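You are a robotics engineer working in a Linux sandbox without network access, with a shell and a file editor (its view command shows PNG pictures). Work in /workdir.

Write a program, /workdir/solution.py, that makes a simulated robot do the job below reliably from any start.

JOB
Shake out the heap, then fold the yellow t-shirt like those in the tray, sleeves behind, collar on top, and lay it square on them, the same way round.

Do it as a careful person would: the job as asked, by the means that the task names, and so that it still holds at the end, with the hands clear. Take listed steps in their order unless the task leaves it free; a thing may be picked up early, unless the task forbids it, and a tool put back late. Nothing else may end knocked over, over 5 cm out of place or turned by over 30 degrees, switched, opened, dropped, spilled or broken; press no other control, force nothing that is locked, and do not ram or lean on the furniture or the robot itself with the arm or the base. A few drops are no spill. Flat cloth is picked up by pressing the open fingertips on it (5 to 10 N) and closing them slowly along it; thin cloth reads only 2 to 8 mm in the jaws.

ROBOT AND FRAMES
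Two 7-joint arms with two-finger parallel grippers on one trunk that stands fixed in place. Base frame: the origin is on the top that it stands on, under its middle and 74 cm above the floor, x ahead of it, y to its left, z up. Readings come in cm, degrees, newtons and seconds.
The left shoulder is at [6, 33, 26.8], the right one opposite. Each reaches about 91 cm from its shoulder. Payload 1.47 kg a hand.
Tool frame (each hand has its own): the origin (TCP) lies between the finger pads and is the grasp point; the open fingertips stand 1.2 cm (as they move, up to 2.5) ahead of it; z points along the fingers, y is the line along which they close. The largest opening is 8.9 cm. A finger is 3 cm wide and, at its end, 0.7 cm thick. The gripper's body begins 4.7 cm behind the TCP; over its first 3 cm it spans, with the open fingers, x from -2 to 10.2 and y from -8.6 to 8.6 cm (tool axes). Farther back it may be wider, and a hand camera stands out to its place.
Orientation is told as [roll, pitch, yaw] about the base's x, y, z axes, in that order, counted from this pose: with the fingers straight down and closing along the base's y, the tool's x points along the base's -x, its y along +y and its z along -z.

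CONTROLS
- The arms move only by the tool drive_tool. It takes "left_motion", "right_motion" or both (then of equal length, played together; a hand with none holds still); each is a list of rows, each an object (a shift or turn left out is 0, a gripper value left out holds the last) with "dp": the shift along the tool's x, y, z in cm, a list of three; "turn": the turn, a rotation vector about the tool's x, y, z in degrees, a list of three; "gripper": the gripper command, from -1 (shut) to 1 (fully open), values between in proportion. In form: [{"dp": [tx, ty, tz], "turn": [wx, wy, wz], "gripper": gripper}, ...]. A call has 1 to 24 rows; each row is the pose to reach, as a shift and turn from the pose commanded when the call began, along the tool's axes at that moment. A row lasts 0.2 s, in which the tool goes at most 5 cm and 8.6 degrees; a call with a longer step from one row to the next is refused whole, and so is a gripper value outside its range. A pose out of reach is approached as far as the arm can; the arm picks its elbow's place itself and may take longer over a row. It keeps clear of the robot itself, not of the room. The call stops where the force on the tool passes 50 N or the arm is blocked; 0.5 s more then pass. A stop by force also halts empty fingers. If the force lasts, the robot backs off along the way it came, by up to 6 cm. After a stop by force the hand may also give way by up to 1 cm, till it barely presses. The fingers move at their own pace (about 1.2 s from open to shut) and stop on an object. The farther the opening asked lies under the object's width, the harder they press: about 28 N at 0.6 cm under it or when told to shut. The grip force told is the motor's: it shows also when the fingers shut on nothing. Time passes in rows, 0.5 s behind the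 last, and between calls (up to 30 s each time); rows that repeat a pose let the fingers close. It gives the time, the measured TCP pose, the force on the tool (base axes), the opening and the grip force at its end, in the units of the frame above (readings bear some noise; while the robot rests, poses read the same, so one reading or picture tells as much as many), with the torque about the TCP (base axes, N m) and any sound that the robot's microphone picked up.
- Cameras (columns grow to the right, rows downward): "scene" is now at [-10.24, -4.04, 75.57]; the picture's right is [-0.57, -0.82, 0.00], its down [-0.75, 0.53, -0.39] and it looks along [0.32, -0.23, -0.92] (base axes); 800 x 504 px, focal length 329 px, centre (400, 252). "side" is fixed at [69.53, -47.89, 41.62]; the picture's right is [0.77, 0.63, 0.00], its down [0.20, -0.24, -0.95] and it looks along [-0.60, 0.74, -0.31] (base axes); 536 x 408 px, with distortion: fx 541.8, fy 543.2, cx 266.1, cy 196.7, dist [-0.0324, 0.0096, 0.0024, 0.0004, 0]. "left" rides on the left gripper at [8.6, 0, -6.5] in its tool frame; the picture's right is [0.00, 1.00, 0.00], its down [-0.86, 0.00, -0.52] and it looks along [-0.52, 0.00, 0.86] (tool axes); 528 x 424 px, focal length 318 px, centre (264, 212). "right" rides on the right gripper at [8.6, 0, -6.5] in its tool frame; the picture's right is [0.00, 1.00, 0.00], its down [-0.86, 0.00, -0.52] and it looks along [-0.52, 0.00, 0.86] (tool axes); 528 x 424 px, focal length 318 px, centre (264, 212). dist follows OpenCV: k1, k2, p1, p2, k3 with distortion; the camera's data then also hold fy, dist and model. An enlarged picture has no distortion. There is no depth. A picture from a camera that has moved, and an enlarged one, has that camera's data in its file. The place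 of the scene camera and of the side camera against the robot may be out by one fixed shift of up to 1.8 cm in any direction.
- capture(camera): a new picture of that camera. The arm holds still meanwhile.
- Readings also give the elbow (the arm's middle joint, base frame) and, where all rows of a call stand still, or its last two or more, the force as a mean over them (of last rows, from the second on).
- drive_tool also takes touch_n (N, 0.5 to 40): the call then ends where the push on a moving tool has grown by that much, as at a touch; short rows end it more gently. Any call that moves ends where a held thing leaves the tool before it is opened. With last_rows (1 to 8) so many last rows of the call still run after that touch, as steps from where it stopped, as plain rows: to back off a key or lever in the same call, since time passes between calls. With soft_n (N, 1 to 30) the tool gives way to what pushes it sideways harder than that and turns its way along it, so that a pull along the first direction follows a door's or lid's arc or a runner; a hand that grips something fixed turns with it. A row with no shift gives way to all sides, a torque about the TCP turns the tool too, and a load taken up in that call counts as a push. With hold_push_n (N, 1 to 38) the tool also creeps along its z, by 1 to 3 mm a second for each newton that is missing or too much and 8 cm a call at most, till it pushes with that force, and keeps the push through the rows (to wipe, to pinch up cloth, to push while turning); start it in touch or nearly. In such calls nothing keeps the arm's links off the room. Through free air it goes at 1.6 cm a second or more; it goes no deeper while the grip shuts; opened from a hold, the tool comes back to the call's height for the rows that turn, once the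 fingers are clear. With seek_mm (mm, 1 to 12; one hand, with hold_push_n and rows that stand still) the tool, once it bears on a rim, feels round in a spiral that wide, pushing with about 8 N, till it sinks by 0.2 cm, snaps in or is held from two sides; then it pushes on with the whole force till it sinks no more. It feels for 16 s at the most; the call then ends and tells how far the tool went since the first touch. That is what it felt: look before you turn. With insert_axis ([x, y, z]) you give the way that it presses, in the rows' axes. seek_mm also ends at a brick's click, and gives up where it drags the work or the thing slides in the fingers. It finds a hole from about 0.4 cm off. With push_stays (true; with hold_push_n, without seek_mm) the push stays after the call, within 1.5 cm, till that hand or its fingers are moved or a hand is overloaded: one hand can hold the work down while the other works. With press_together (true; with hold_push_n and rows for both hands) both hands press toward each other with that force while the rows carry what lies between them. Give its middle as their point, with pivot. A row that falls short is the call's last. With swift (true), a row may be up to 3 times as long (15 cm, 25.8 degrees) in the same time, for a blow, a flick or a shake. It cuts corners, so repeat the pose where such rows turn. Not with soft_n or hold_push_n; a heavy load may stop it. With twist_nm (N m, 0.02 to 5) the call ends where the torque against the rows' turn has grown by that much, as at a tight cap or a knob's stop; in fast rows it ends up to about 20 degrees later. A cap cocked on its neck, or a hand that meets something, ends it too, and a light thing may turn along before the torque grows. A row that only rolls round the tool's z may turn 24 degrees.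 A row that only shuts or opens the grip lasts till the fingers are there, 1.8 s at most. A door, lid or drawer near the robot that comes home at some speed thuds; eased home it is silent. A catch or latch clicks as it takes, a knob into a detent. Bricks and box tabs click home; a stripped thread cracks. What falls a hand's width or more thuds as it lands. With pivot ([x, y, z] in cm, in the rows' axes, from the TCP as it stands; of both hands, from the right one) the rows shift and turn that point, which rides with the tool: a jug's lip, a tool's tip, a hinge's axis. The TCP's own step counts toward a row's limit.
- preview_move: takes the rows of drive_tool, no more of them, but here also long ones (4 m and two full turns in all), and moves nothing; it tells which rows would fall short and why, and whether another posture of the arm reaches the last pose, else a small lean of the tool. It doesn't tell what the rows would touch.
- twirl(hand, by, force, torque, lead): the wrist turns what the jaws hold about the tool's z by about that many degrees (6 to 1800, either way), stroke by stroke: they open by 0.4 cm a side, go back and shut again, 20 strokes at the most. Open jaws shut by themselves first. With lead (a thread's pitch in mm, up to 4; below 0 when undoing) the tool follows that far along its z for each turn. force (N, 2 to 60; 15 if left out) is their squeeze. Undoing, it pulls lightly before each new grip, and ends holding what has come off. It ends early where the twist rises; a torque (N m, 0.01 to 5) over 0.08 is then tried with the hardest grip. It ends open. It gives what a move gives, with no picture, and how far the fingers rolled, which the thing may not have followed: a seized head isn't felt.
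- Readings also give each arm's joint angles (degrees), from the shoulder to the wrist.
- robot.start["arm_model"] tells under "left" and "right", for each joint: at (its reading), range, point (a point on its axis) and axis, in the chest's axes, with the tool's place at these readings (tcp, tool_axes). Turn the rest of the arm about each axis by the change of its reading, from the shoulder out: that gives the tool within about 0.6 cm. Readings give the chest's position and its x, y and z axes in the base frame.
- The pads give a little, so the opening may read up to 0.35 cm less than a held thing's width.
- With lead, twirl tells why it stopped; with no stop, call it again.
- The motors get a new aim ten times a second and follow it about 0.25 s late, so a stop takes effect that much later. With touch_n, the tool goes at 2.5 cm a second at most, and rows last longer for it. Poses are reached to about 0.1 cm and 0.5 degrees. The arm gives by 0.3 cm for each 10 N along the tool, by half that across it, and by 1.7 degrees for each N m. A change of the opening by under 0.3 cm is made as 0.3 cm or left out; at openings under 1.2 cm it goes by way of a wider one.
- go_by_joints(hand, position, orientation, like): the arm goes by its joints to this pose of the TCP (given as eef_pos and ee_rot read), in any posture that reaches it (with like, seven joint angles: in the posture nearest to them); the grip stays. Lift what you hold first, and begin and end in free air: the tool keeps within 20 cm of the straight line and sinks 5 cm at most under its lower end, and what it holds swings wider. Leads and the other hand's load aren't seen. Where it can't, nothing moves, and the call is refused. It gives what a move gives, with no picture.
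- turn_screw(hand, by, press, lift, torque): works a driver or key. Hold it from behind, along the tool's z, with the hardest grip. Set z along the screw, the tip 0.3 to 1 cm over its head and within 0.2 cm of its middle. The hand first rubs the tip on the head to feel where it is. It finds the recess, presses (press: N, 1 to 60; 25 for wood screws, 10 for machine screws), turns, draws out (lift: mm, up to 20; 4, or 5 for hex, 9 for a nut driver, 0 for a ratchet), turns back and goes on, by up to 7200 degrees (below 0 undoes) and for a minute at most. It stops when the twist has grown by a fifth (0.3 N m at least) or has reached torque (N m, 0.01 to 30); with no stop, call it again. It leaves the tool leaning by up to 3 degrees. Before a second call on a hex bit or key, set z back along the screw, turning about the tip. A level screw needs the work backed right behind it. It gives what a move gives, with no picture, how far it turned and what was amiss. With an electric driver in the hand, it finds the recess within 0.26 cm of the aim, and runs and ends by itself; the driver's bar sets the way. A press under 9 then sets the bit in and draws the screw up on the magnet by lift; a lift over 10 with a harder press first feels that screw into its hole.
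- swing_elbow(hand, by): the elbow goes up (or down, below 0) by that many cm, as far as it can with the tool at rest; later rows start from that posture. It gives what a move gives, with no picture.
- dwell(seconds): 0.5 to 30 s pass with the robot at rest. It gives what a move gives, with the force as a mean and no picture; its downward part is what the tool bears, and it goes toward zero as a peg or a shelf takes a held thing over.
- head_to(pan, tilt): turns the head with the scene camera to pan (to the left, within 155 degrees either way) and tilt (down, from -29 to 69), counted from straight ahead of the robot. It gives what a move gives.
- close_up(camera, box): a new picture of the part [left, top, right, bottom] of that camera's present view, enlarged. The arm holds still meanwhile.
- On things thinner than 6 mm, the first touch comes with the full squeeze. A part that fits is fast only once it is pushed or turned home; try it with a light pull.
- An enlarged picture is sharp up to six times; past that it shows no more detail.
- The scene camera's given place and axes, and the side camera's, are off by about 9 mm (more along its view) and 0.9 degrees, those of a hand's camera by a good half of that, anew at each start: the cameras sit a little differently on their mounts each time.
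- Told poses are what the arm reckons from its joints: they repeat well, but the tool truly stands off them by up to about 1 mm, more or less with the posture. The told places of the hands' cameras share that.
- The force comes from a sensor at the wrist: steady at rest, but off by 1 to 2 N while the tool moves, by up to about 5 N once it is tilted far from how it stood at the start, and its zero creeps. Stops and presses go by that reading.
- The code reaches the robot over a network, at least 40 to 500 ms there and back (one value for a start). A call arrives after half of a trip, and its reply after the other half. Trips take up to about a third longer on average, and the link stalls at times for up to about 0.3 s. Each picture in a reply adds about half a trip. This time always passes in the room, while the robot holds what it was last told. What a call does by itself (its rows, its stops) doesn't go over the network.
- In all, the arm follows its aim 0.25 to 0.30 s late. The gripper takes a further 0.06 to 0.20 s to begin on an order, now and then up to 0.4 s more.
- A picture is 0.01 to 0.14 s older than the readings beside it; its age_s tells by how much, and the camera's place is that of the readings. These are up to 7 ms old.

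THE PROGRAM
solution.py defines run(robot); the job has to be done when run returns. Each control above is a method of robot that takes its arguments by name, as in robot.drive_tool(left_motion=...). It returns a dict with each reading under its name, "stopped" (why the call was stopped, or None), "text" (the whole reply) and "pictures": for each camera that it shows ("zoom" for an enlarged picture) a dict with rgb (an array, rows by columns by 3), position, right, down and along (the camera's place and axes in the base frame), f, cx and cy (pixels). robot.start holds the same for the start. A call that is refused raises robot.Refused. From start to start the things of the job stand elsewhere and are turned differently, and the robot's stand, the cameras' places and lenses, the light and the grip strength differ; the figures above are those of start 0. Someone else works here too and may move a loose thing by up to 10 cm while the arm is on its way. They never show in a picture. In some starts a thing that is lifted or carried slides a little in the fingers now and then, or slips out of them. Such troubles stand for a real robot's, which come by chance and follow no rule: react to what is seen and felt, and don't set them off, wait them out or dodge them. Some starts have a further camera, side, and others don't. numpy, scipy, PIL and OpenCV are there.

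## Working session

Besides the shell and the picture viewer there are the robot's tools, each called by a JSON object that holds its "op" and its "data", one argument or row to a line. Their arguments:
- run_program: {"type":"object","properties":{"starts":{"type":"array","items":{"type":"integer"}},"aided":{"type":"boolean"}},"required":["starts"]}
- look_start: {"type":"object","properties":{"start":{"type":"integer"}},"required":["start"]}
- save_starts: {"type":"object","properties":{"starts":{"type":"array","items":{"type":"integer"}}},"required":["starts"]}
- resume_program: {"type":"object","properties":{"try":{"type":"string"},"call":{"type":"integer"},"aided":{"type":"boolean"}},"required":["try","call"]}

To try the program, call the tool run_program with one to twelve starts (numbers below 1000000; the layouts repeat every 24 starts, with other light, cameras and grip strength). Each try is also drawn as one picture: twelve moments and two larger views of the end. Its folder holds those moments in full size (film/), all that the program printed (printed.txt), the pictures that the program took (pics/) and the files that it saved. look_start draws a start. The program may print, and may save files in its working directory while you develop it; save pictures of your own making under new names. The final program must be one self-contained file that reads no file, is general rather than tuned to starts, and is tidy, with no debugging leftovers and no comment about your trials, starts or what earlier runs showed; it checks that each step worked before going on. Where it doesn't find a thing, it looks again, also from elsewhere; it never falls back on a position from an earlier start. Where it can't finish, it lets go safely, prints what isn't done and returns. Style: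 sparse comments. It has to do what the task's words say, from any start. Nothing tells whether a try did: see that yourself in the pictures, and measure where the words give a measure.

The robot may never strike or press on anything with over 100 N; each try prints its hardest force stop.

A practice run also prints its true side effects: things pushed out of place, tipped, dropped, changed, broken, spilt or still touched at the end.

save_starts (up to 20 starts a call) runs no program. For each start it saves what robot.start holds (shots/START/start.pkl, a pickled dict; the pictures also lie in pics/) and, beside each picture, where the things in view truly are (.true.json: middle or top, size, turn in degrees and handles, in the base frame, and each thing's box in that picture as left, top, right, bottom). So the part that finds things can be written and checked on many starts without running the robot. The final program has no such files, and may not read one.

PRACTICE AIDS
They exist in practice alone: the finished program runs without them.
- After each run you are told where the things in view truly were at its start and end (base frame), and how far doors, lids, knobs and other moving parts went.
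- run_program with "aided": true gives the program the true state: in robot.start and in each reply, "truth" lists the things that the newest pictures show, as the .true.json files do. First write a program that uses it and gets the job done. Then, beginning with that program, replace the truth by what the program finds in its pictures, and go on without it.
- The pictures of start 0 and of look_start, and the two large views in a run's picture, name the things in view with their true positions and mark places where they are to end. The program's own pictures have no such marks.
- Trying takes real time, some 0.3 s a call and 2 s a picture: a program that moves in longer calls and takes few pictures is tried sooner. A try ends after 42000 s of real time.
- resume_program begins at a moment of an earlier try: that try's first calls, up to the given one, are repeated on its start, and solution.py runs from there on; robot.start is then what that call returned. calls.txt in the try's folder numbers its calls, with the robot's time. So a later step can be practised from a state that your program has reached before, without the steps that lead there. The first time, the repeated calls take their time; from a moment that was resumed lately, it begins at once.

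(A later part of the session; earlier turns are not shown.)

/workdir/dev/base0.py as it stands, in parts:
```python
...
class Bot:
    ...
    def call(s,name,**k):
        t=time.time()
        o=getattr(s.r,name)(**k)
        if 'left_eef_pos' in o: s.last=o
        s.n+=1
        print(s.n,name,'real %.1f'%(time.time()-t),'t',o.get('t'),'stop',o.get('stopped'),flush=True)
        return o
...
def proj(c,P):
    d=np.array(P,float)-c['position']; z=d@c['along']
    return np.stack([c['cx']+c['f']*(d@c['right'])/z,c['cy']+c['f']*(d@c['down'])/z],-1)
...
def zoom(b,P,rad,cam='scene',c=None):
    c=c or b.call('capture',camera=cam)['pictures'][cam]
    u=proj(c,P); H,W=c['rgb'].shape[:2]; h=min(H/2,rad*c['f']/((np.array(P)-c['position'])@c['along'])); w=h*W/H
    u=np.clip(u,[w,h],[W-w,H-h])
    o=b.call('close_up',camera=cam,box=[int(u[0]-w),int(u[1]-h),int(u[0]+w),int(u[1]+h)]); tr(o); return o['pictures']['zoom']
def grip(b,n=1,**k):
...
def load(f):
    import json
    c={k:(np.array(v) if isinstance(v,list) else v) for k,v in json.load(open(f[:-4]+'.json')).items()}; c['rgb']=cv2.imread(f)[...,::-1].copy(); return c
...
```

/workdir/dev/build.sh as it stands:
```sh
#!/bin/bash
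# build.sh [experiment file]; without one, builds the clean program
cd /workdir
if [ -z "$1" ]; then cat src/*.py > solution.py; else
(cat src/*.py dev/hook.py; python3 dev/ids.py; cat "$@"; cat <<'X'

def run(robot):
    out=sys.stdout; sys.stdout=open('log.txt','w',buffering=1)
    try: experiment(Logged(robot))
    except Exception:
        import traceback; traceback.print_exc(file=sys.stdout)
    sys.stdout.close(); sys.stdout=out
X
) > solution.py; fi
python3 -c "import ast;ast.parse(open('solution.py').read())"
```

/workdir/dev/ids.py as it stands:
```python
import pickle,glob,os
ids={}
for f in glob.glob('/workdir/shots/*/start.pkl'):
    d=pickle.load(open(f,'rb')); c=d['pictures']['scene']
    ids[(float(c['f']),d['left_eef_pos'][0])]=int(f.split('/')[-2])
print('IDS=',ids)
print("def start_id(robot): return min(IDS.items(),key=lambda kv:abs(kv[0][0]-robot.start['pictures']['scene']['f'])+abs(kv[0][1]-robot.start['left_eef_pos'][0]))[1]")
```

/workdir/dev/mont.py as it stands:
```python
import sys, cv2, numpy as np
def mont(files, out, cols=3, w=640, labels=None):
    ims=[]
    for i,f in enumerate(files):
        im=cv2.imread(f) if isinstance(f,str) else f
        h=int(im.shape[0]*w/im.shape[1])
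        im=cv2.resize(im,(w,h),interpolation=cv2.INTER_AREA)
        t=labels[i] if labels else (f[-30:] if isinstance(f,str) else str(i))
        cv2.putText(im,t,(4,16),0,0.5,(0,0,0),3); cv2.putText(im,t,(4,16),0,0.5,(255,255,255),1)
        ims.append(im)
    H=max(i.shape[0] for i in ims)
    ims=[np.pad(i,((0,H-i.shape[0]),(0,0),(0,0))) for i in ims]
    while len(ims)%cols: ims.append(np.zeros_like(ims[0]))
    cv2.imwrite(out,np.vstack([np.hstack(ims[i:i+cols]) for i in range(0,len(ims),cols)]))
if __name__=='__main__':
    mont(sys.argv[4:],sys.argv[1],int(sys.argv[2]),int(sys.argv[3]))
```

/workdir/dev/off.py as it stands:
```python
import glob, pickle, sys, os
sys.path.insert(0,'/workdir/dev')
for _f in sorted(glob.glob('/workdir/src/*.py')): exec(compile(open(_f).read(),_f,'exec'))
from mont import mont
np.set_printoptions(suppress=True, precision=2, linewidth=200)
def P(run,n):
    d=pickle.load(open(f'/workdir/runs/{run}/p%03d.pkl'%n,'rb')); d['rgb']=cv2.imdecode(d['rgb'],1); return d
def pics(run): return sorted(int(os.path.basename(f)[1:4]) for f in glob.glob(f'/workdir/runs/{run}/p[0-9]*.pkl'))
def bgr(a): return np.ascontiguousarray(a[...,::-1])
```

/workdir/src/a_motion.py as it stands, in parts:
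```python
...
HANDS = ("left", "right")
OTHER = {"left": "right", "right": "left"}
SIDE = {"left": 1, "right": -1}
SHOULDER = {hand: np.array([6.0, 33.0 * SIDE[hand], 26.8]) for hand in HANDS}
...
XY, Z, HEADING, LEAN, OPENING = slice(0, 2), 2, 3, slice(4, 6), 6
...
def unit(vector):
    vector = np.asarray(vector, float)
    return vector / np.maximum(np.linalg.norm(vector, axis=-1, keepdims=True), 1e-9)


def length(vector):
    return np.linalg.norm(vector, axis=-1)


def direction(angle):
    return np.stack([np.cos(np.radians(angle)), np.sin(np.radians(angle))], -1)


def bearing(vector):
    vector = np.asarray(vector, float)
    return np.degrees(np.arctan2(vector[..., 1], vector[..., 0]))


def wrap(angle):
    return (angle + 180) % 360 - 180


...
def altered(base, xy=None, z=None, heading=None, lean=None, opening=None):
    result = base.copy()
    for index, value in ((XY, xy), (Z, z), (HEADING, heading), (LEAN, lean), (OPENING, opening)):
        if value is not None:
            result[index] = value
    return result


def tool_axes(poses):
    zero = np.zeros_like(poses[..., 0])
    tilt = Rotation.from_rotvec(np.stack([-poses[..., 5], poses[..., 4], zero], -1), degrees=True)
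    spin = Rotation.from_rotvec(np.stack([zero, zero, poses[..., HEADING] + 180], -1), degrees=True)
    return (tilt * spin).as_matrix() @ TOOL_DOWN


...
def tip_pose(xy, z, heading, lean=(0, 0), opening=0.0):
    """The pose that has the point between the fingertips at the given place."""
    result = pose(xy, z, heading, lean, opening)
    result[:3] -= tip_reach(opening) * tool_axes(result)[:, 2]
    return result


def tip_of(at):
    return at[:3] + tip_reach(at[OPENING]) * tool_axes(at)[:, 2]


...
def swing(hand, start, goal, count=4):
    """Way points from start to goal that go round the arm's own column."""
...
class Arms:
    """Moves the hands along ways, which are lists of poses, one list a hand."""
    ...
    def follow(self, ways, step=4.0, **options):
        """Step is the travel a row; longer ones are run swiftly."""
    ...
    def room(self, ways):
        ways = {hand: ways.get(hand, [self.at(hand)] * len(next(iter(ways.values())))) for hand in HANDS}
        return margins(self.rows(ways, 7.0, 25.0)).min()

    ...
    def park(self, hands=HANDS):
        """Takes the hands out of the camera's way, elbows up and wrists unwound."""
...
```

View /workdir/view/a.jpg

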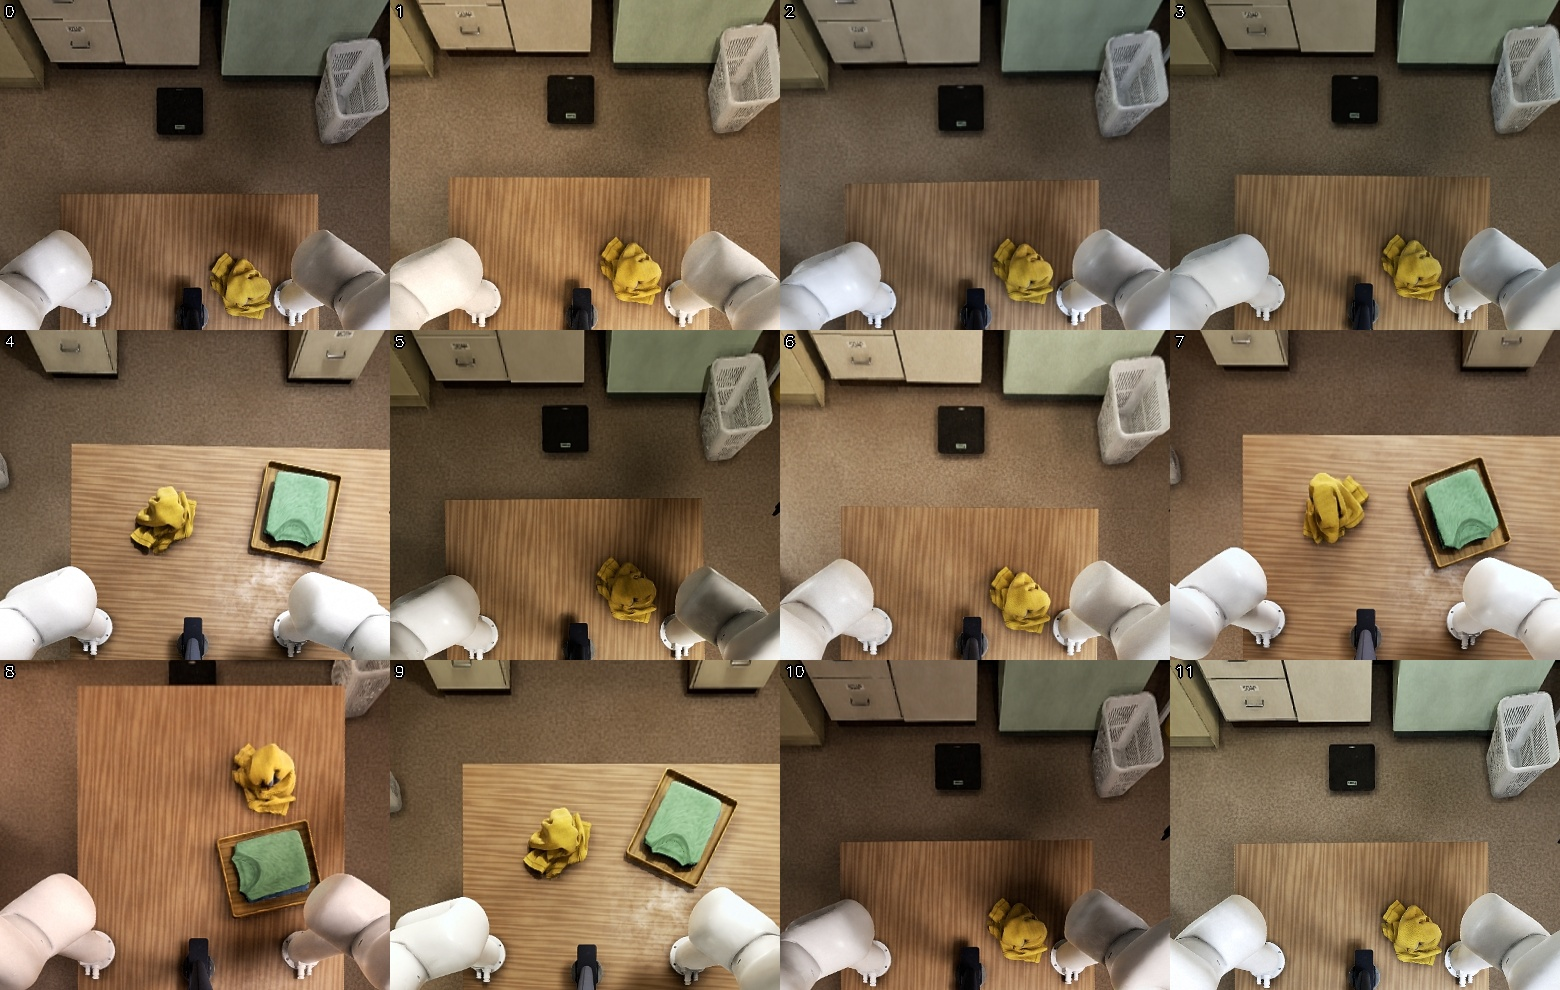

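```bash
cd /workdir; cat > src/b_vision.py <<'E'
def disc(radius):
    return cv2.getStructuringElement(cv2.MORPH_ELLIPSE, (2 * max(int(radius), 1) + 1,) * 2)


def grid(x_range, y_range, step):
    return np.stack(np.meshgrid(np.arange(*x_range, step), np.arange(*y_range, step), indexing="ij"), -1)


def lifted(xy, z):
    xy = np.asarray(xy, float)
    return np.concatenate([xy, np.full(xy.shape[:-1] + (1,), float(z))], -1)


class Frame:
    """A frame on the table: v runs along the given bearing, u to the right of it."""

    def __init__(self, origin, angle):
        self.origin, self.angle = np.array(origin, float), float(angle)
        self.u, self.v = direction(angle - 90), direction(angle)

    def place(self, uv):
        return self.origin + np.asarray(uv, float) @ np.array([self.u, self.v])

    def local(self, xy):
        return (np.asarray(xy) - self.origin) @ np.array([self.u, self.v]).T


class View:
    """A head camera picture; the correction is a turn and shift on the mount and a fixed shift."""

    def __init__(self, picture, correction, gains=1.0):
        self.picture, self.gains = picture, gains
        axes = np.array([picture[key] for key in ("right", "down", "along")]).T
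        self.axes = axes @ Rotation.from_rotvec(correction[:3], degrees=True).as_matrix()
        self.position = picture["position"] + axes @ correction[3:6] + correction[6:]
        self.focal, self.centre = picture["f"], np.array([picture["cx"], picture["cy"]])

    @property
    def rgb(self):
        return (self.picture["rgb"] * self.gains / 255).astype(np.float32)

    def project(self, points):
        local = (np.asarray(points, float) - self.position) @ self.axes
        return self.centre + self.focal * local[..., :2] / np.maximum(local[..., 2:], 1.0)

    def unproject(self, pixels, z):
        rays = lifted((np.asarray(pixels) - self.centre) / self.focal, 1) @ self.axes.T
        return (self.position + rays * (z - self.position[2]) / np.minimum(rays[..., 2:], -0.01))[..., :2]

    def scale(self, point):
        return self.focal / ((np.asarray(point) - self.position) @ self.axes[:, 2])

    def sample(self, image, points, outside=0.0):
        pixels = self.project(points)
        return ndimage.map_coordinates(image.astype(np.float32), [pixels[..., 1], pixels[..., 0]],
                                       order=1, cval=outside)

    def colours(self):
        hue, saturation, value = cv2.split(cv2.cvtColor(cv2.GaussianBlur(self.rgb, (0, 0), 1), cv2.COLOR_RGB2HSV))
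        lit = value > 0.12
        return {"yellow": lit & (hue > 37) & (hue < 68) & (saturation > 0.35) & (hue + 30 * saturation > 60),
                "green": lit & (hue > 85) & (hue < 175) & (saturation > 0.12),
                "blue": lit & (hue > 190) & (hue < 250) & (saturation > 0.25),
                "red": lit & ((hue < 14) | (hue > 345)) & (saturation > 0.65)}

    def blobs(self, mask, z):
        """The outlines on the plane z of the mask's patches."""
        contours, _ = cv2.findContours(mask.astype(np.uint8), cv2.RETR_EXTERNAL, cv2.CHAIN_APPROX_NONE)
        shapes = [self.unproject(contour[:, 0], z) for contour in contours if len(contour) > 40]
        return [Outline(shape) for shape in shapes if length(shape).max() < 130]


class Outline:
    """A closed anticlockwise curve on the table, evenly sampled."""
    STEP = 0.25

    def __init__(self, points, smooth=1.0):
        points = np.asarray(points, float)
        area = cv2.contourArea(points.astype(np.float32), oriented=True)
        closed = np.vstack([points, points[:1]])[::1 if area > 0 else -1]
        run = np.r_[0, np.cumsum(length(np.diff(closed, axis=0)))]
        marks = np.linspace(0, run[-1], max(int(run[-1] / self.STEP), 8), endpoint=False)
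        even = np.stack([np.interp(marks, run, column) for column in closed.T], -1)
        self.points = ndimage.gaussian_filter1d(even, smooth, axis=0, mode="wrap")
        self.area = abs(area)
        moments = cv2.moments(self.points.astype(np.float32))
        self.centre = np.array([moments["m10"], moments["m01"]]) / max(moments["m00"], 1e-6)
        self.normals = self.outward(0.75)
        self.tree = cKDTree(self.points)

    def ahead(self, distance):
        return np.roll(self.points, -int(round(distance / self.STEP)), axis=0)

    def outward(self, span):
        return unit(self.ahead(span) - self.ahead(-span))[:, ::-1] * (1, -1)

    def bends(self, span):
        """The turn at each point, positive at outer corners."""
        return wrap(bearing(self.ahead(span) - self.points) - bearing(self.points - self.ahead(-span)))

    def outside(self, points):
        """Signed distance, positive outside."""
        distance, index = self.tree.query(points)
        return distance * np.sign(np.sum((points - self.points[index]) * self.normals[index], -1) + 1e-9)


class Head:
    def __init__(self, arms):
        self.arms = arms
        self.correction, self.gains = np.zeros(9), np.ones(3)
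        self.sightings = []
        self.aim = self.wide = None

    def view(self, picture):
        return View(picture, self.correction, self.gains)

    def look(self, pan=0.0, tilt=62.0):
        if self.aim != (pan, tilt):
            self.arms.call("head_to", pan=float(pan), tilt=float(tilt))
            self.aim = (pan, tilt)
        self.wide = self.arms.call("capture", camera="scene")["pictures"]["scene"]
        return self.view(self.wide)

    def zoom(self, points, border):
        """An enlarged view of the points with a border in cm."""
        view, points = self.view(self.wide), np.atleast_2d(points)
        size = np.array(self.wide["rgb"].shape[1::-1])
        pixels = view.project(points)
        extent = np.ptp(pixels, axis=0) + 2 * border * view.scale(points.mean(0))
        half = size * np.clip((extent / size).max(), 1 / 5.5, 0.98) / 2
        middle = np.clip((pixels.min(0) + pixels.max(0)) / 2, half, size - half)
        box = [int(edge) for edge in (*(middle - half), *(middle + half))]
        return self.view(self.arms.call("close_up", camera="scene", box=box)["pictures"]["zoom"])

    def balance_white(self):
        """Takes the white of the robot's own shoulders as neutral."""
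        view = View(self.wide, self.correction)
        spots = np.vstack([lifted(grid((-2, 2), (-2, 2), 0.25).reshape(-1, 2) + SHOULDER[hand][:2], 30)
                           for hand in HANDS])
        white = np.array([np.median(view.sample(channel, spots)) for channel in cv2.split(view.rgb)])
        self.gains = np.clip(white.mean() / np.maximum(white, 0.01), 0.8, 1.25)

    def sight_fingertips(self, hand):
        """Finds the shut black fingertips and refits the camera's correction to all sightings."""
        at = self.arms.at(hand)
        view = self.zoom(tip_of(at), 7)
        pixel = find_fingertips(view, at)
        if pixel is not None:
            self.sightings.append((view.picture, tip_of(at), pixel))
            self.correction = least_squares(lambda guess: np.r_[self.misses(guess).ravel() / 0.1, guess / 1.5],
                                            self.correction, loss="soft_l1").x

    def misses(self, correction):
        views = [(View(picture, correction), tip, pixel) for picture, tip, pixel in self.sightings]
        return np.array([(view.project(tip) - pixel) / view.scale(tip) for view, tip, pixel in views])


def find_fingertips(view, at):
    tip = tip_of(at)
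    scale, expected = view.scale(tip), view.project(tip)
    reach = int(4 * scale)

    def silhouette(back):
        corners = [(x * wide, y * thick, z) for x in (-1, 1) for y in (-1, 1)
                   for wide, thick, z in ((1.3, 0.6, 0), (1.55, 0.7, -0.3), (1.55, 0.7, -back))]
        pixels = view.project(tip + np.array(corners) @ tool_axes(at).T) - expected + reach
        hull = cv2.convexHull(np.round(16 * pixels).astype(np.int32))
        return cv2.fillConvexPoly(np.zeros((2 * reach + 1,) * 2, np.uint8), hull, 1, shift=4)

    inner = silhouette(1.5)
    rim = cv2.dilate(inner, disc(0.5 * scale)) & ~silhouette(5.0)
    brightness = np.log(np.maximum(view.rgb.max(-1), 0.12))
    contrast = cv2.filter2D(np.minimum(brightness, np.log(0.3)), -1, rim / rim.sum() - inner / inner.sum())
    rows, columns = np.indices(contrast.shape)
    contrast[np.hypot(columns - expected[0], rows - expected[1]) > 4.5 * scale] = 0
    _, best, _, pixel = cv2.minMaxLoc(contrast)
    return np.array(pixel, float) if best > 0.4 else None


class Table:
    """The top's front and side edges, and the tray as an obstacle."""

    def __init__(self, view):
        rgb = cv2.GaussianBlur(view.rgb, (0, 0), 1)
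        warmth = np.log(np.maximum(rgb[..., 0] - rgb[..., 2], 0.04))

        def edge(angle, span):
            distances = np.arange(25, 110, 0.5)
            lines = Frame((0, 0), angle).place(grid(span, (25, 110), 0.5))
            values = view.sample(warmth, lifted(lines, 0), np.nan)
            drops = ndimage.correlate1d(values, np.array([1, 2, 3, 4, 0, -4, -3, -2, -1]) / 10, axis=1)
            drop = np.percentile(np.nan_to_num(drops), 35, axis=0)
            found = np.flatnonzero((drop > 0.17) & (drop == ndimage.maximum_filter1d(drop, 21)))
            return (distances[found[0]], drop[found[0]]) if len(found) else (110.0, 0.0)

        angle = max(np.arange(-30, 31, 1.0), key=lambda a: edge(a, (-28, 28))[1] - edge(a, (-28, 28))[0] / 50)
        self.frame = Frame((0, 0), angle)
        self.front = edge(angle, (-28, 28))[0]
        self.left = edge(angle + 90, (24, self.front - 1))[0]
        self.right = edge(angle - 90, (1 - self.front, -24))[0]
        self.pile = None

    def inside(self, xy):
        u, v = np.moveaxis(self.frame.local(xy), -1, 0)
        return np.min([self.front - v, self.right - u, self.left + u], axis=0)

    def clear(self, xy):
        """Distance from the tray, the arms' feet and the mast's foot."""
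        xy = np.asarray(xy, float)
        beyond = np.abs(self.pile.frame.local(xy)) - self.pile.size / 2 - 3.8
        tray = length(np.maximum(beyond, 0)) + np.minimum(beyond.max(-1), 0)
        return np.min([tray, length(xy) - 5] + [length(xy - SHOULDER[hand][:2]) - 6.5 for hand in HANDS], axis=0)


class Packet:
    """The rectangle round a folded shirt; v points to the end nearest the given bearing."""

    def __init__(self, outline, near):
        def bulk(angle):
            sides = np.abs(outline.normals @ direction(angle)) < 0.3
            base = outline.normals @ direction(angle) < -0.95
            return wrap(4 * (bearing(outline.outward(2.5)[sides | base]) - angle)) / 4

        angle = cv2.minAreaRect(outline.points.astype(np.float32))[2]
        angle += 90 * round(wrap(near - angle) / 90)
        for _ in range(2):
            off = np.sort(bulk(angle))
            angle += off[len(off) // 5:len(off) - len(off) // 5].mean() if len(off) else 0
        local = Frame((0, 0), angle).local(outline.points)
        self.frame = Frame(Frame((0, 0), angle).place((local.min(0) + local.max(0)) / 2), angle)
        self.size = np.ptp(local, axis=0)
        self.outline = outline
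        self.fill = outline.area / self.size.prod()


def find_pile(view, z):
    """The top shirt of the pile, with v toward its collar: the end with the neck's hollow."""
    mask = cv2.morphologyEx(view.colours()["green"].astype(np.uint8), cv2.MORPH_OPEN, disc(1))
    for outline in view.blobs(cv2.morphologyEx(mask, cv2.MORPH_CLOSE, disc(2)), z):
        _, size, angle = cv2.minAreaRect(outline.points.astype(np.float32))
        if min(size) > 14 and max(size) < 32 and outline.area > 0.75 * np.prod(size) and length(outline.centre) < 80:
            def hollow(packet):
                end = np.stack([np.linspace(-0.45, 0.45, 19), np.full(19, 0.5)], -1) * packet.size
                return outline.outside(packet.frame.place(end)).mean()
            lengthwise = angle + (90 if size[1] > size[0] else 0)
            return max((Packet(outline, lengthwise + turn) for turn in (0, 180)), key=hollow)
    return None


def find_shirt(view, table, z=0.6):
    colours = view.colours()
    scale = view.scale((30, 0, 0))
    yellow = cv2.morphologyEx(colours["yellow"].astype(np.uint8), cv2.MORPH_CLOSE, disc(0.15 * scale))
    yellow = cv2.morphologyEx(yellow, cv2.MORPH_OPEN, disc(0.25 * scale))
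    found = [outline for outline in view.blobs(yellow, z) if outline.area > 80 and table.inside(outline.centre) > -8]

    def solid(outline):
        inner = outline.centre + np.multiply.outer((0.2, 0.4, 0.6), outline.points - outline.centre)
        return view.sample(yellow, lifted(inner, z)).mean()

    return max((outline for outline in found if solid(outline) > 0.4), key=lambda o: o.area, default=None)


def hemmed(view, outline, z=0.6):
    """For each outline point, how clearly a stitch line runs along the edge a hem's width inside."""
    depths = np.arange(0.3, 2.8, 0.05)
    points = outline.points[:, None] - outline.outward(1.0)[:, None] * depths[:, None]
    profile = view.sample(np.log(view.rgb[..., :2].mean(-1) + 0.02), lifted(points, z))
    profile = ndimage.gaussian_filter(profile, (1.2, 1.0), mode=("wrap", "nearest"))
    groove = np.minimum(profile[:, :-12], profile[:, 12:]) - profile[:, 6:-6]
    depth = groove[:, 6:32].max(1)
    stitched = (depth > 0.07) & (depth < 0.45) & (np.abs(outline.bends(1.0)) < 35)
    return ndimage.uniform_filter1d(stitched.astype(float), 21, mode="wrap")


E
cat > dev/t1.py <<'E'
exec(open('/workdir/dev/off.py').read())
class FA:
    def at(s,h): return s.a
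ims=[]
for f in sorted(glob.glob('runs/008_*')):
    r=f[5:]; ns=pics(r); fa=FA(); H=Head(fa); H.wide=P(r,ns[0]); H.balance_white()
    for n,at in pickle.load(open(f+'/rec.pkl','rb'))[:4]:
        fa.a=at; H.zoom=lambda *a:H.view(P(r,n)); H.sight_fingertips('left')
    v=H.view(H.wide); T=Table(v); pl=find_pile(v,4.5); c=P(r,ns[0])
    if pl is None or pl.frame.origin[0]<0: c=P(r,ns[5]); pl=find_pile(H.view(c),4.5)
    tr=[(t['centre'],t['yaw']) for t in c['truth'] if 'green' in t['name']]
    print(r,len(H.sightings),np.abs(H.misses(H.correction)).max().round(2),T.frame.angle,T.front,T.left,T.right,pl.frame.origin,round(wrap(pl.frame.angle-90),1),pl.size,tr, find_shirt(v,T).centre)
from base0 import load
for f in ['runs/004_start3/pics/001_zoom.png','runs/007_start9/pics/021_zoom.png','runs/007_start1/pics/021_zoom.png']:
    v=View(load(f),np.zeros(9)); T.front=70; o=find_shirt(v,T); h=hemmed(v,o); im=bgr(v.picture['rgb'])
    for p,q in zip(v.project(lifted(o.points,.6)),h): cv2.circle(im,tuple(p.astype(int).tolist()),1,(255*(1-q),0,255*q) if q<.7 else (0,255,0),-1)
    ims.append(im)
mont(ims,'view/a.jpg',2,800)
E
python3 dev/t1.py
```

```text
008_start0 4 0.01 0.0 41.0 44.0 42.0 [-31.42 -20.53] -17.7 [18.02 21.88] [] [  9.62 -15.87]
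008_start1 4 0.03 0.0 46.0 44.0 42.0 [-21.45 -22.01] 9.1 [17.68 21.52] [] [ 14.81 -15.86]
008_start10 4 0.01 0.0 46.0 44.0 42.0 [-26.62 -22.44] 9.4 [18.09 21.83] [] [ 14.68 -15.77]
008_start17 4 0.03 0.0 46.0 44.0 41.5 [-23.12 -19.08] 27.0 [17.92 21.57] [] [ 14.89 -15.74]
008_start18 4 0.01 0.0 67.0 41.0 94.5 [ 43.31 -32.38] 81.2 [18.09 22.33] [([43.8, -33.0, 3.6], 81.0)] [41.63  9.41]
008_start19 4 0.04 0.0 51.0 44.0 42.0 [-22.44 -16.96] 19.0 [17.9  21.62] [] [ 19.71 -15.85]
008_start2 4 0.05 0.0 46.0 43.5 42.0 [-24.08 -22.16] 25.0 [17.96 21.57] [] [ 14.81 -15.8 ]
008_start20 4 0.02 1.0 67.0 40.5 95.0 [ 39.67 -29.43] 111.7 [18.82 21.64] [([40.1, -29.8, 3.6], 111.0)] [43.41 10.33]
008_start22 3 0.01 -1.0 90.5 40.0 46.0 [ 30.92 -21.67] 14.7 [17.71 21.74] [([31.4, -22.1, 3.6], 14.0)] [ 60.16 -21.49]
008_start3 4 0.04 1.0 67.0 40.5 110.0 [ 45.04 -28.51] 66.2 [17.53 22.6 ] [([45.3, -28.7, 3.6], 66.0)] [41.96  9.22]
008_start5 4 0.02 0.0 46.0 44.0 42.0 [-25.97 -23.39] 5.6 [17.72 21.38] [] [ 14.35 -15.92]
008_start7 4 0.04 0.0 46.0 44.0 42.0 [-28.58 -21.29] -4.6 [17.94 21.8 ] [] [ 14.67 -15.84]
```

View /workdir/view/a.jpg

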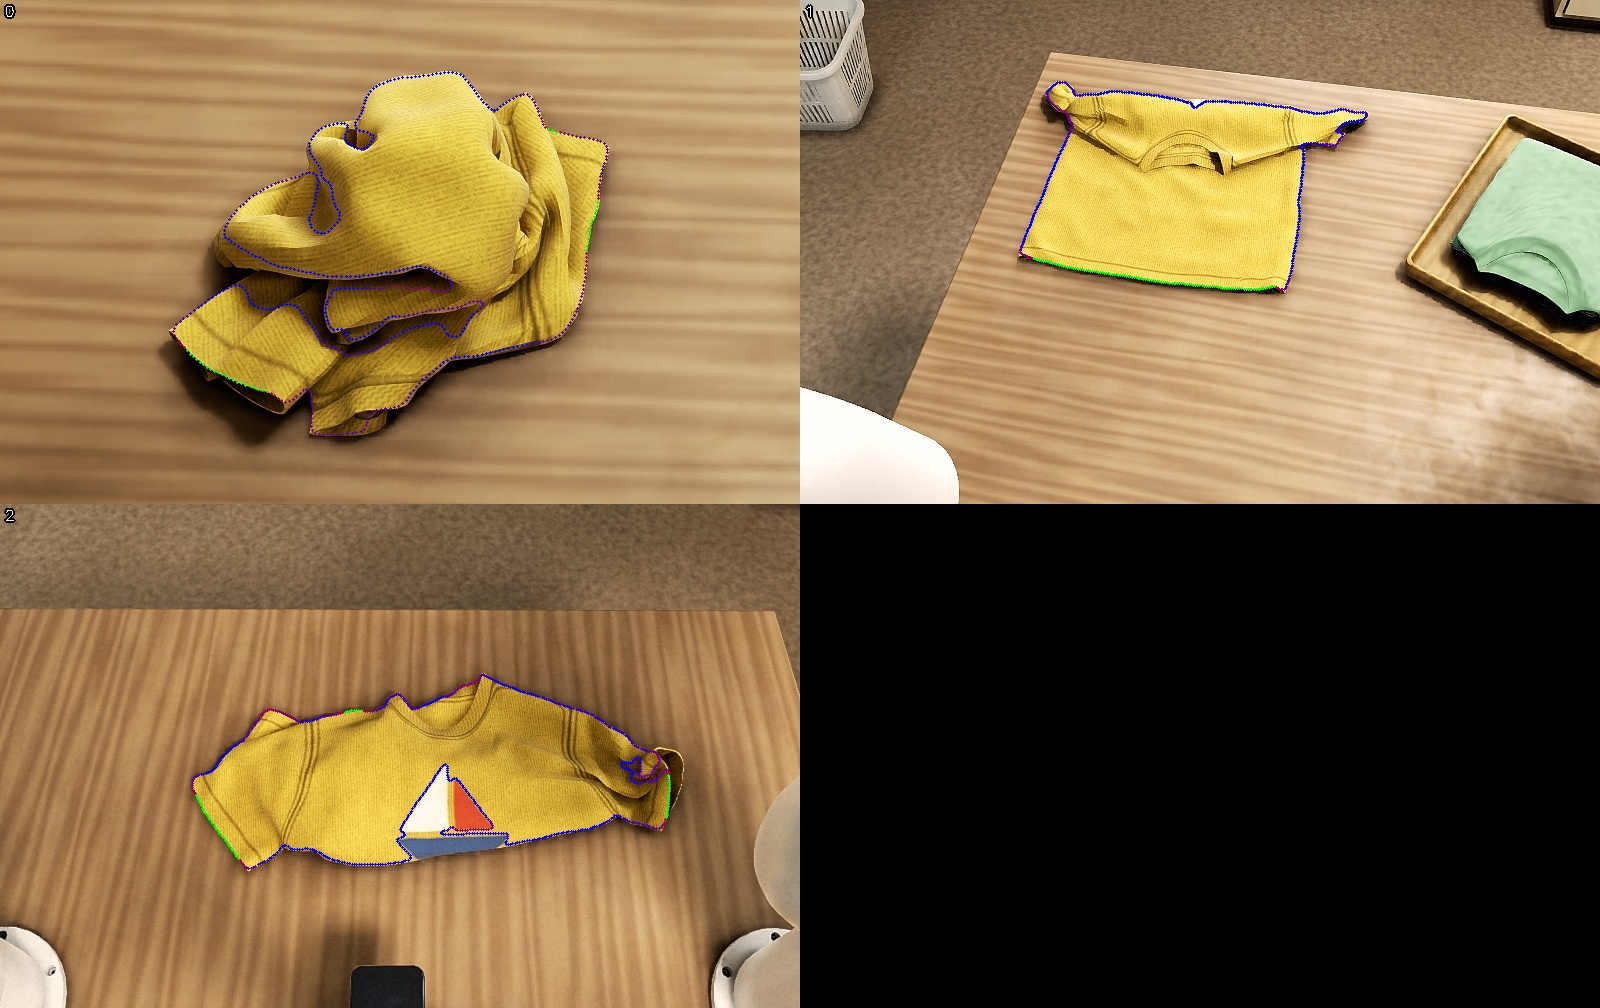

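```bash
cd /workdir; python3 - <<'E'
s=open('src/b_vision.py').read()
s=s.replace('''                "green": lit''','''                "shaded": lit & (hue > 31) & (hue < 68) & (hue + 30 * saturation > 56) & (saturation > 0.35),
                "green": lit''')
s=s.replace('''    yellow = cv2.morphologyEx(colours["yellow"].astype(np.uint8), cv2.MORPH_CLOSE, disc(0.15 * scale))
''','''    sure = cv2.morphologyEx(colours["yellow"].astype(np.uint8), cv2.MORPH_OPEN, disc(0.4 * scale))
    near = cv2.distanceTransform(1 - sure, cv2.DIST_L2, 3) < 2.5 * scale
    yellow = near & (colours["shaded"] | colours["blue"] | colours["red"])
    yellow = cv2.morphologyEx(yellow.astype(np.uint8), cv2.MORPH_CLOSE, disc(0.25 * scale))
''')
s=s.replace("if outline.area > 80 and table.inside(outline.centre) > -8]","if outline.area > 80 and table.inside(outline.centre) > -8]").replace("view.sample(yellow, lifted(inner, z))","view.sample(sure, lifted(inner, z))")
s+='''HALF_SHIRT = np.array([(0, 0), (15.9, 0), (15.9, 27.5), (18.9, 26), (24.5, 35.2), (13.4, 40.6),
                       (6.2, 43), (4.8, 44), (0, 42)])
SHIRT = Outline(np.vstack([HALF_SHIRT, HALF_SHIRT[-2:0:-1] * (-1, 1)])).points[::4]


def fit_shirt(outline, table, frame, model=SHIRT):
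    """Slides the model onto the outline; gives its frame and each model point's distance."""
    for limit in np.geomspace(8, 0.7, 30):
        points = frame.place(model)
        distance, index = outline.tree.query(points)
        weight = (table.inside(points) > 0) / (1 + (distance / limit) ** 2) + 1e-6
        normals, arms = outline.normals[index], points - frame.origin
        slopes = np.c_[normals, np.radians(arms[:, 0] * normals[:, 1] - arms[:, 1] * normals[:, 0])]
        gaps = np.sum((outline.points[index] - points) * normals, -1)
        step = np.linalg.lstsq(slopes * weight[:, None], gaps * weight, rcond=1e-3)[0]
        frame = Frame(frame.origin + step[:2], frame.angle + step[2])
    points = frame.place(model)
    return frame, np.abs(outline.outside(points)) * (table.inside(points) > 0)


'''
open('src/b_vision.py','w').write(s)
E
cat > dev/prim.py <<'E'
def edge_pose(point, normal, heading, depth=2.5, w=4.5, lean=0, z=0.7):
    return tip_pose(np.array(point)+np.array(normal)*(w/2-depth), z, heading, lean*np.array(normal), w)
def pinch(a, G, anchor=1.0, force=6, n=6):
    # G: hand -> (pose, normal)
    ways={}
    for h,(g,nrm) in G.items():
        at=a.at(h); w=g[OPENING]
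        ways[h]=[at,at]+[altered(at,xy=at[XY]-np.array(nrm)*(anchor*w/2+.1)*s,opening=w*(1-s)) for s in np.linspace(0,1,n+1)[1:]]
    a.follow(ways,hold_push_n=force)
def approach(a,G,up=6):
    ways={h:swing(h,a.at(h),altered(g,z=g[Z]+up),3)+[altered(g,z=g[Z]+2),altered(g,z=g[Z]+.7),g] for h,(g,_) in G.items()}
    go(a,ways,8)
def go(a,ways,step=4,**k):
    print('room',a.room(ways).round(1)); a.follow(ways,step,**k)
def release(a,hs,back=2.5):
    ways={}
    for h in hs:
        at=a.at(h); o=altered(at,opening=2.5); d=unit(at[LEAN])
        o[:3]+=np.r_[-d*np.cos(np.radians(length(at[LEAN]))),np.sin(np.radians(length(at[LEAN])))]*.6
        ways[h]=[o,o,altered(o,xy=o[XY]+d*back,z=o[Z]+.7),altered(o,xy=o[XY]+d*(back+1.5),z=o[Z]+3),altered(o,xy=o[XY]+d*(back+1.5),z=o[Z]+10)]
    a.follow(ways)
def setup(robot,cal=True):
    a=Arms(robot); H=Head(a); globals()['FIX']=lambda:(H.correction,H.gains)
    a.park(); H.look(); H.balance_white()
    if cal is True:
        for (x,y,z) in ((32,28,12),(55,10,12)):
            g={h:tip_pose((x,y*SIDE[h]),z,0,(0,35*SIDE[h])) for h in HANDS}
            a.follow({h:swing(h,a.at(h),g[h]) for h in HANDS},9)
            for h in HANDS: H.sight_fingertips(h)
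        a.park(); print('corr',H.correction.round(3).tolist())
    else: H.correction=np.array(cal)
    T=Table(H.view(H.wide)); return a,H,T
def see(a,H,T,park=HANDS):
    a.park(park); o=find_shirt(H.look(),T); v=H.zoom(lifted(o.points,0),4); return find_shirt(v,T)
def side_fold(a,F,s,hem_hand,e=(8.8,9.3),dep=2.5,ln=45):
    n=F.u*s; cuff=np.array([22.3,31.6]); G={}; ways={}
    for h,uv in((hem_hand,np.array([15.9,2.5])),(OTHER[hem_hand],cuff)):
        hd=bearing(n)+90; want=60*SIDE[h]; hd=want+wrap(2*(hd-want))/2
        G[h]=(edge_pose(F.place(uv*(s,1)),n,hd,dep),n,uv)
    approach(a,{h:g[:2] for h,g in G.items()}); pinch(a,{h:g[:2] for h,g in G.items()})
    for (h,(g,_,uv)),ee in zip(G.items(),e):
        u0=uv[0]-dep; u1=2*ee-u0+.9
        ways[h]=[tip_pose(F.place((s*(u0+(u1-u0)*t),uv[1])),.7+1.2*t+.72*(u0-ee)*np.sin(np.pi*t)**.9*(1-.3*t),g[HEADING],-n*ln*t) for t in np.linspace(0,.999,11)[1:]]
    go(a,ways); release(a,HANDS)
E
cat > dev/e2.py <<'E'
def experiment(robot):
    a,H,T=setup(robot); o=see(a,H,T)
    hem=o.points[np.argmin(o.points@(1,1))]; cuff=o.points[np.argmin(o.points@(0,1))]; print(hem,cuff)
    n=np.array([0,-1.])
    G={'left':(edge_pose(hem+(2.3,0),n,0),n),'right':(edge_pose(cuff+(-.7,0),n,0,3,4.5),n)}
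    G['right'][0][LEAN]=(-12,0)
    approach(a,G); pinch(a,G)
    L,R=a.at('left'),a.at('right')
    go(a,{'left':[altered(L,xy=(42,14),z=18),tip_pose((50,35),35,-90,(-25,0))],'right':[altered(R,xy=(62,0),z=20,lean=(-25,0)),tip_pose((50,4),42,-90,(-35,-15))]},6)
    H.look()
    go(a,{'left':[tip_pose((58,36),27,-90,(-30,0)),tip_pose((48,36),12,-90,(-30,0)),tip_pose((29,36),1.5,-90,(0,0))],'right':[tip_pose((58,3),34,-90,(-40,-15)),tip_pose((45,3),17,-90,(-35,0)),tip_pose((22,3),1.5,-90,(-15,0))]})
    release(a,HANDS); o=see(a,H,T)
    F,d=fit_shirt(o,T,Frame((42,38),-90)); print('fit',F.origin,F.angle,d.mean(),d.max())
    a.call('dwell',seconds=.5)
E
dev/build.sh dev/prim.py dev/e2.py
```

```text
(no output)
```

{"op": "resume_program", "data": {
  "try": "runs/007_start9",
  "call": 17,
  "aided": true
}}

```text
start 9: the program ran to its end; ended at 85 s after 24 calls; force stops 0; side effects: none; picture: runs/009_start9/film.png
truly, at the start (base frame, cm): yellow t-shirt middle [50.7, 9.1, 3.2], its own corners (two of the hem, then the upper outer ends) [[58.6, 9.5, 0.1], [51.4, 8.6, 0.1], [45.8, 18.9, 0.1], [56.2, 1.4, 0.1]], the middle of its top edge [42.3, 11.3, 0.5], 20% lying open; folded green t-shirt middle [54.1, -27.3, 3.6], turned 65.0 degrees
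truly, at the end (base frame, cm): yellow t-shirt middle [40.1, 17.0, 0.9], its own corners (two of the hem, then the upper outer ends) [[25.3, 37.2, 0.2], [52.7, 36.7, 0.2], [57.3, 13.2, 0.9], [21.5, 5.2, 0.5]], the middle of its top edge [42.6, 13.9, 0.6], 65% lying open; folded green t-shirt middle [54.1, -27.3, 3.6], turned 65.0 degrees; folded blue t-shirt middle [54.3, -28.2, 1.5], turned 63.0 degrees; clothes tray middle [54.2, -27.7, 1.3], turned -26.0 degrees
```

```bash
cd /workdir; ls; ls runs; wc -l src/*.py dev/*.py; nproc; free -g
```

```text
dev
pics
runs
shots
solution.py
src
start0
view
002_start1
004_start3
005_start3
007_start1
007_start2
007_start33
007_start4
007_start5
007_start9
008_start0
008_start1
008_start10
008_start17
008_start18
008_start19
008_start2
008_start20
008_start22
008_start3
008_start5
008_start7
009_start9
  275 src/a_motion.py
  299 src/b_vision.py
  121 dev/base0.py
   21 dev/e1.py
   14 dev/e2.py
   31 dev/hook.py
    7 dev/ids.py
   16 dev/mont.py
    9 dev/off.py
   44 dev/prim.py
   18 dev/t1.py
  855 total
2
               total        used        free      shared  buff/cache   available
Mem:               3           0           3           0           0           3
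Swap:              0           0           0
```

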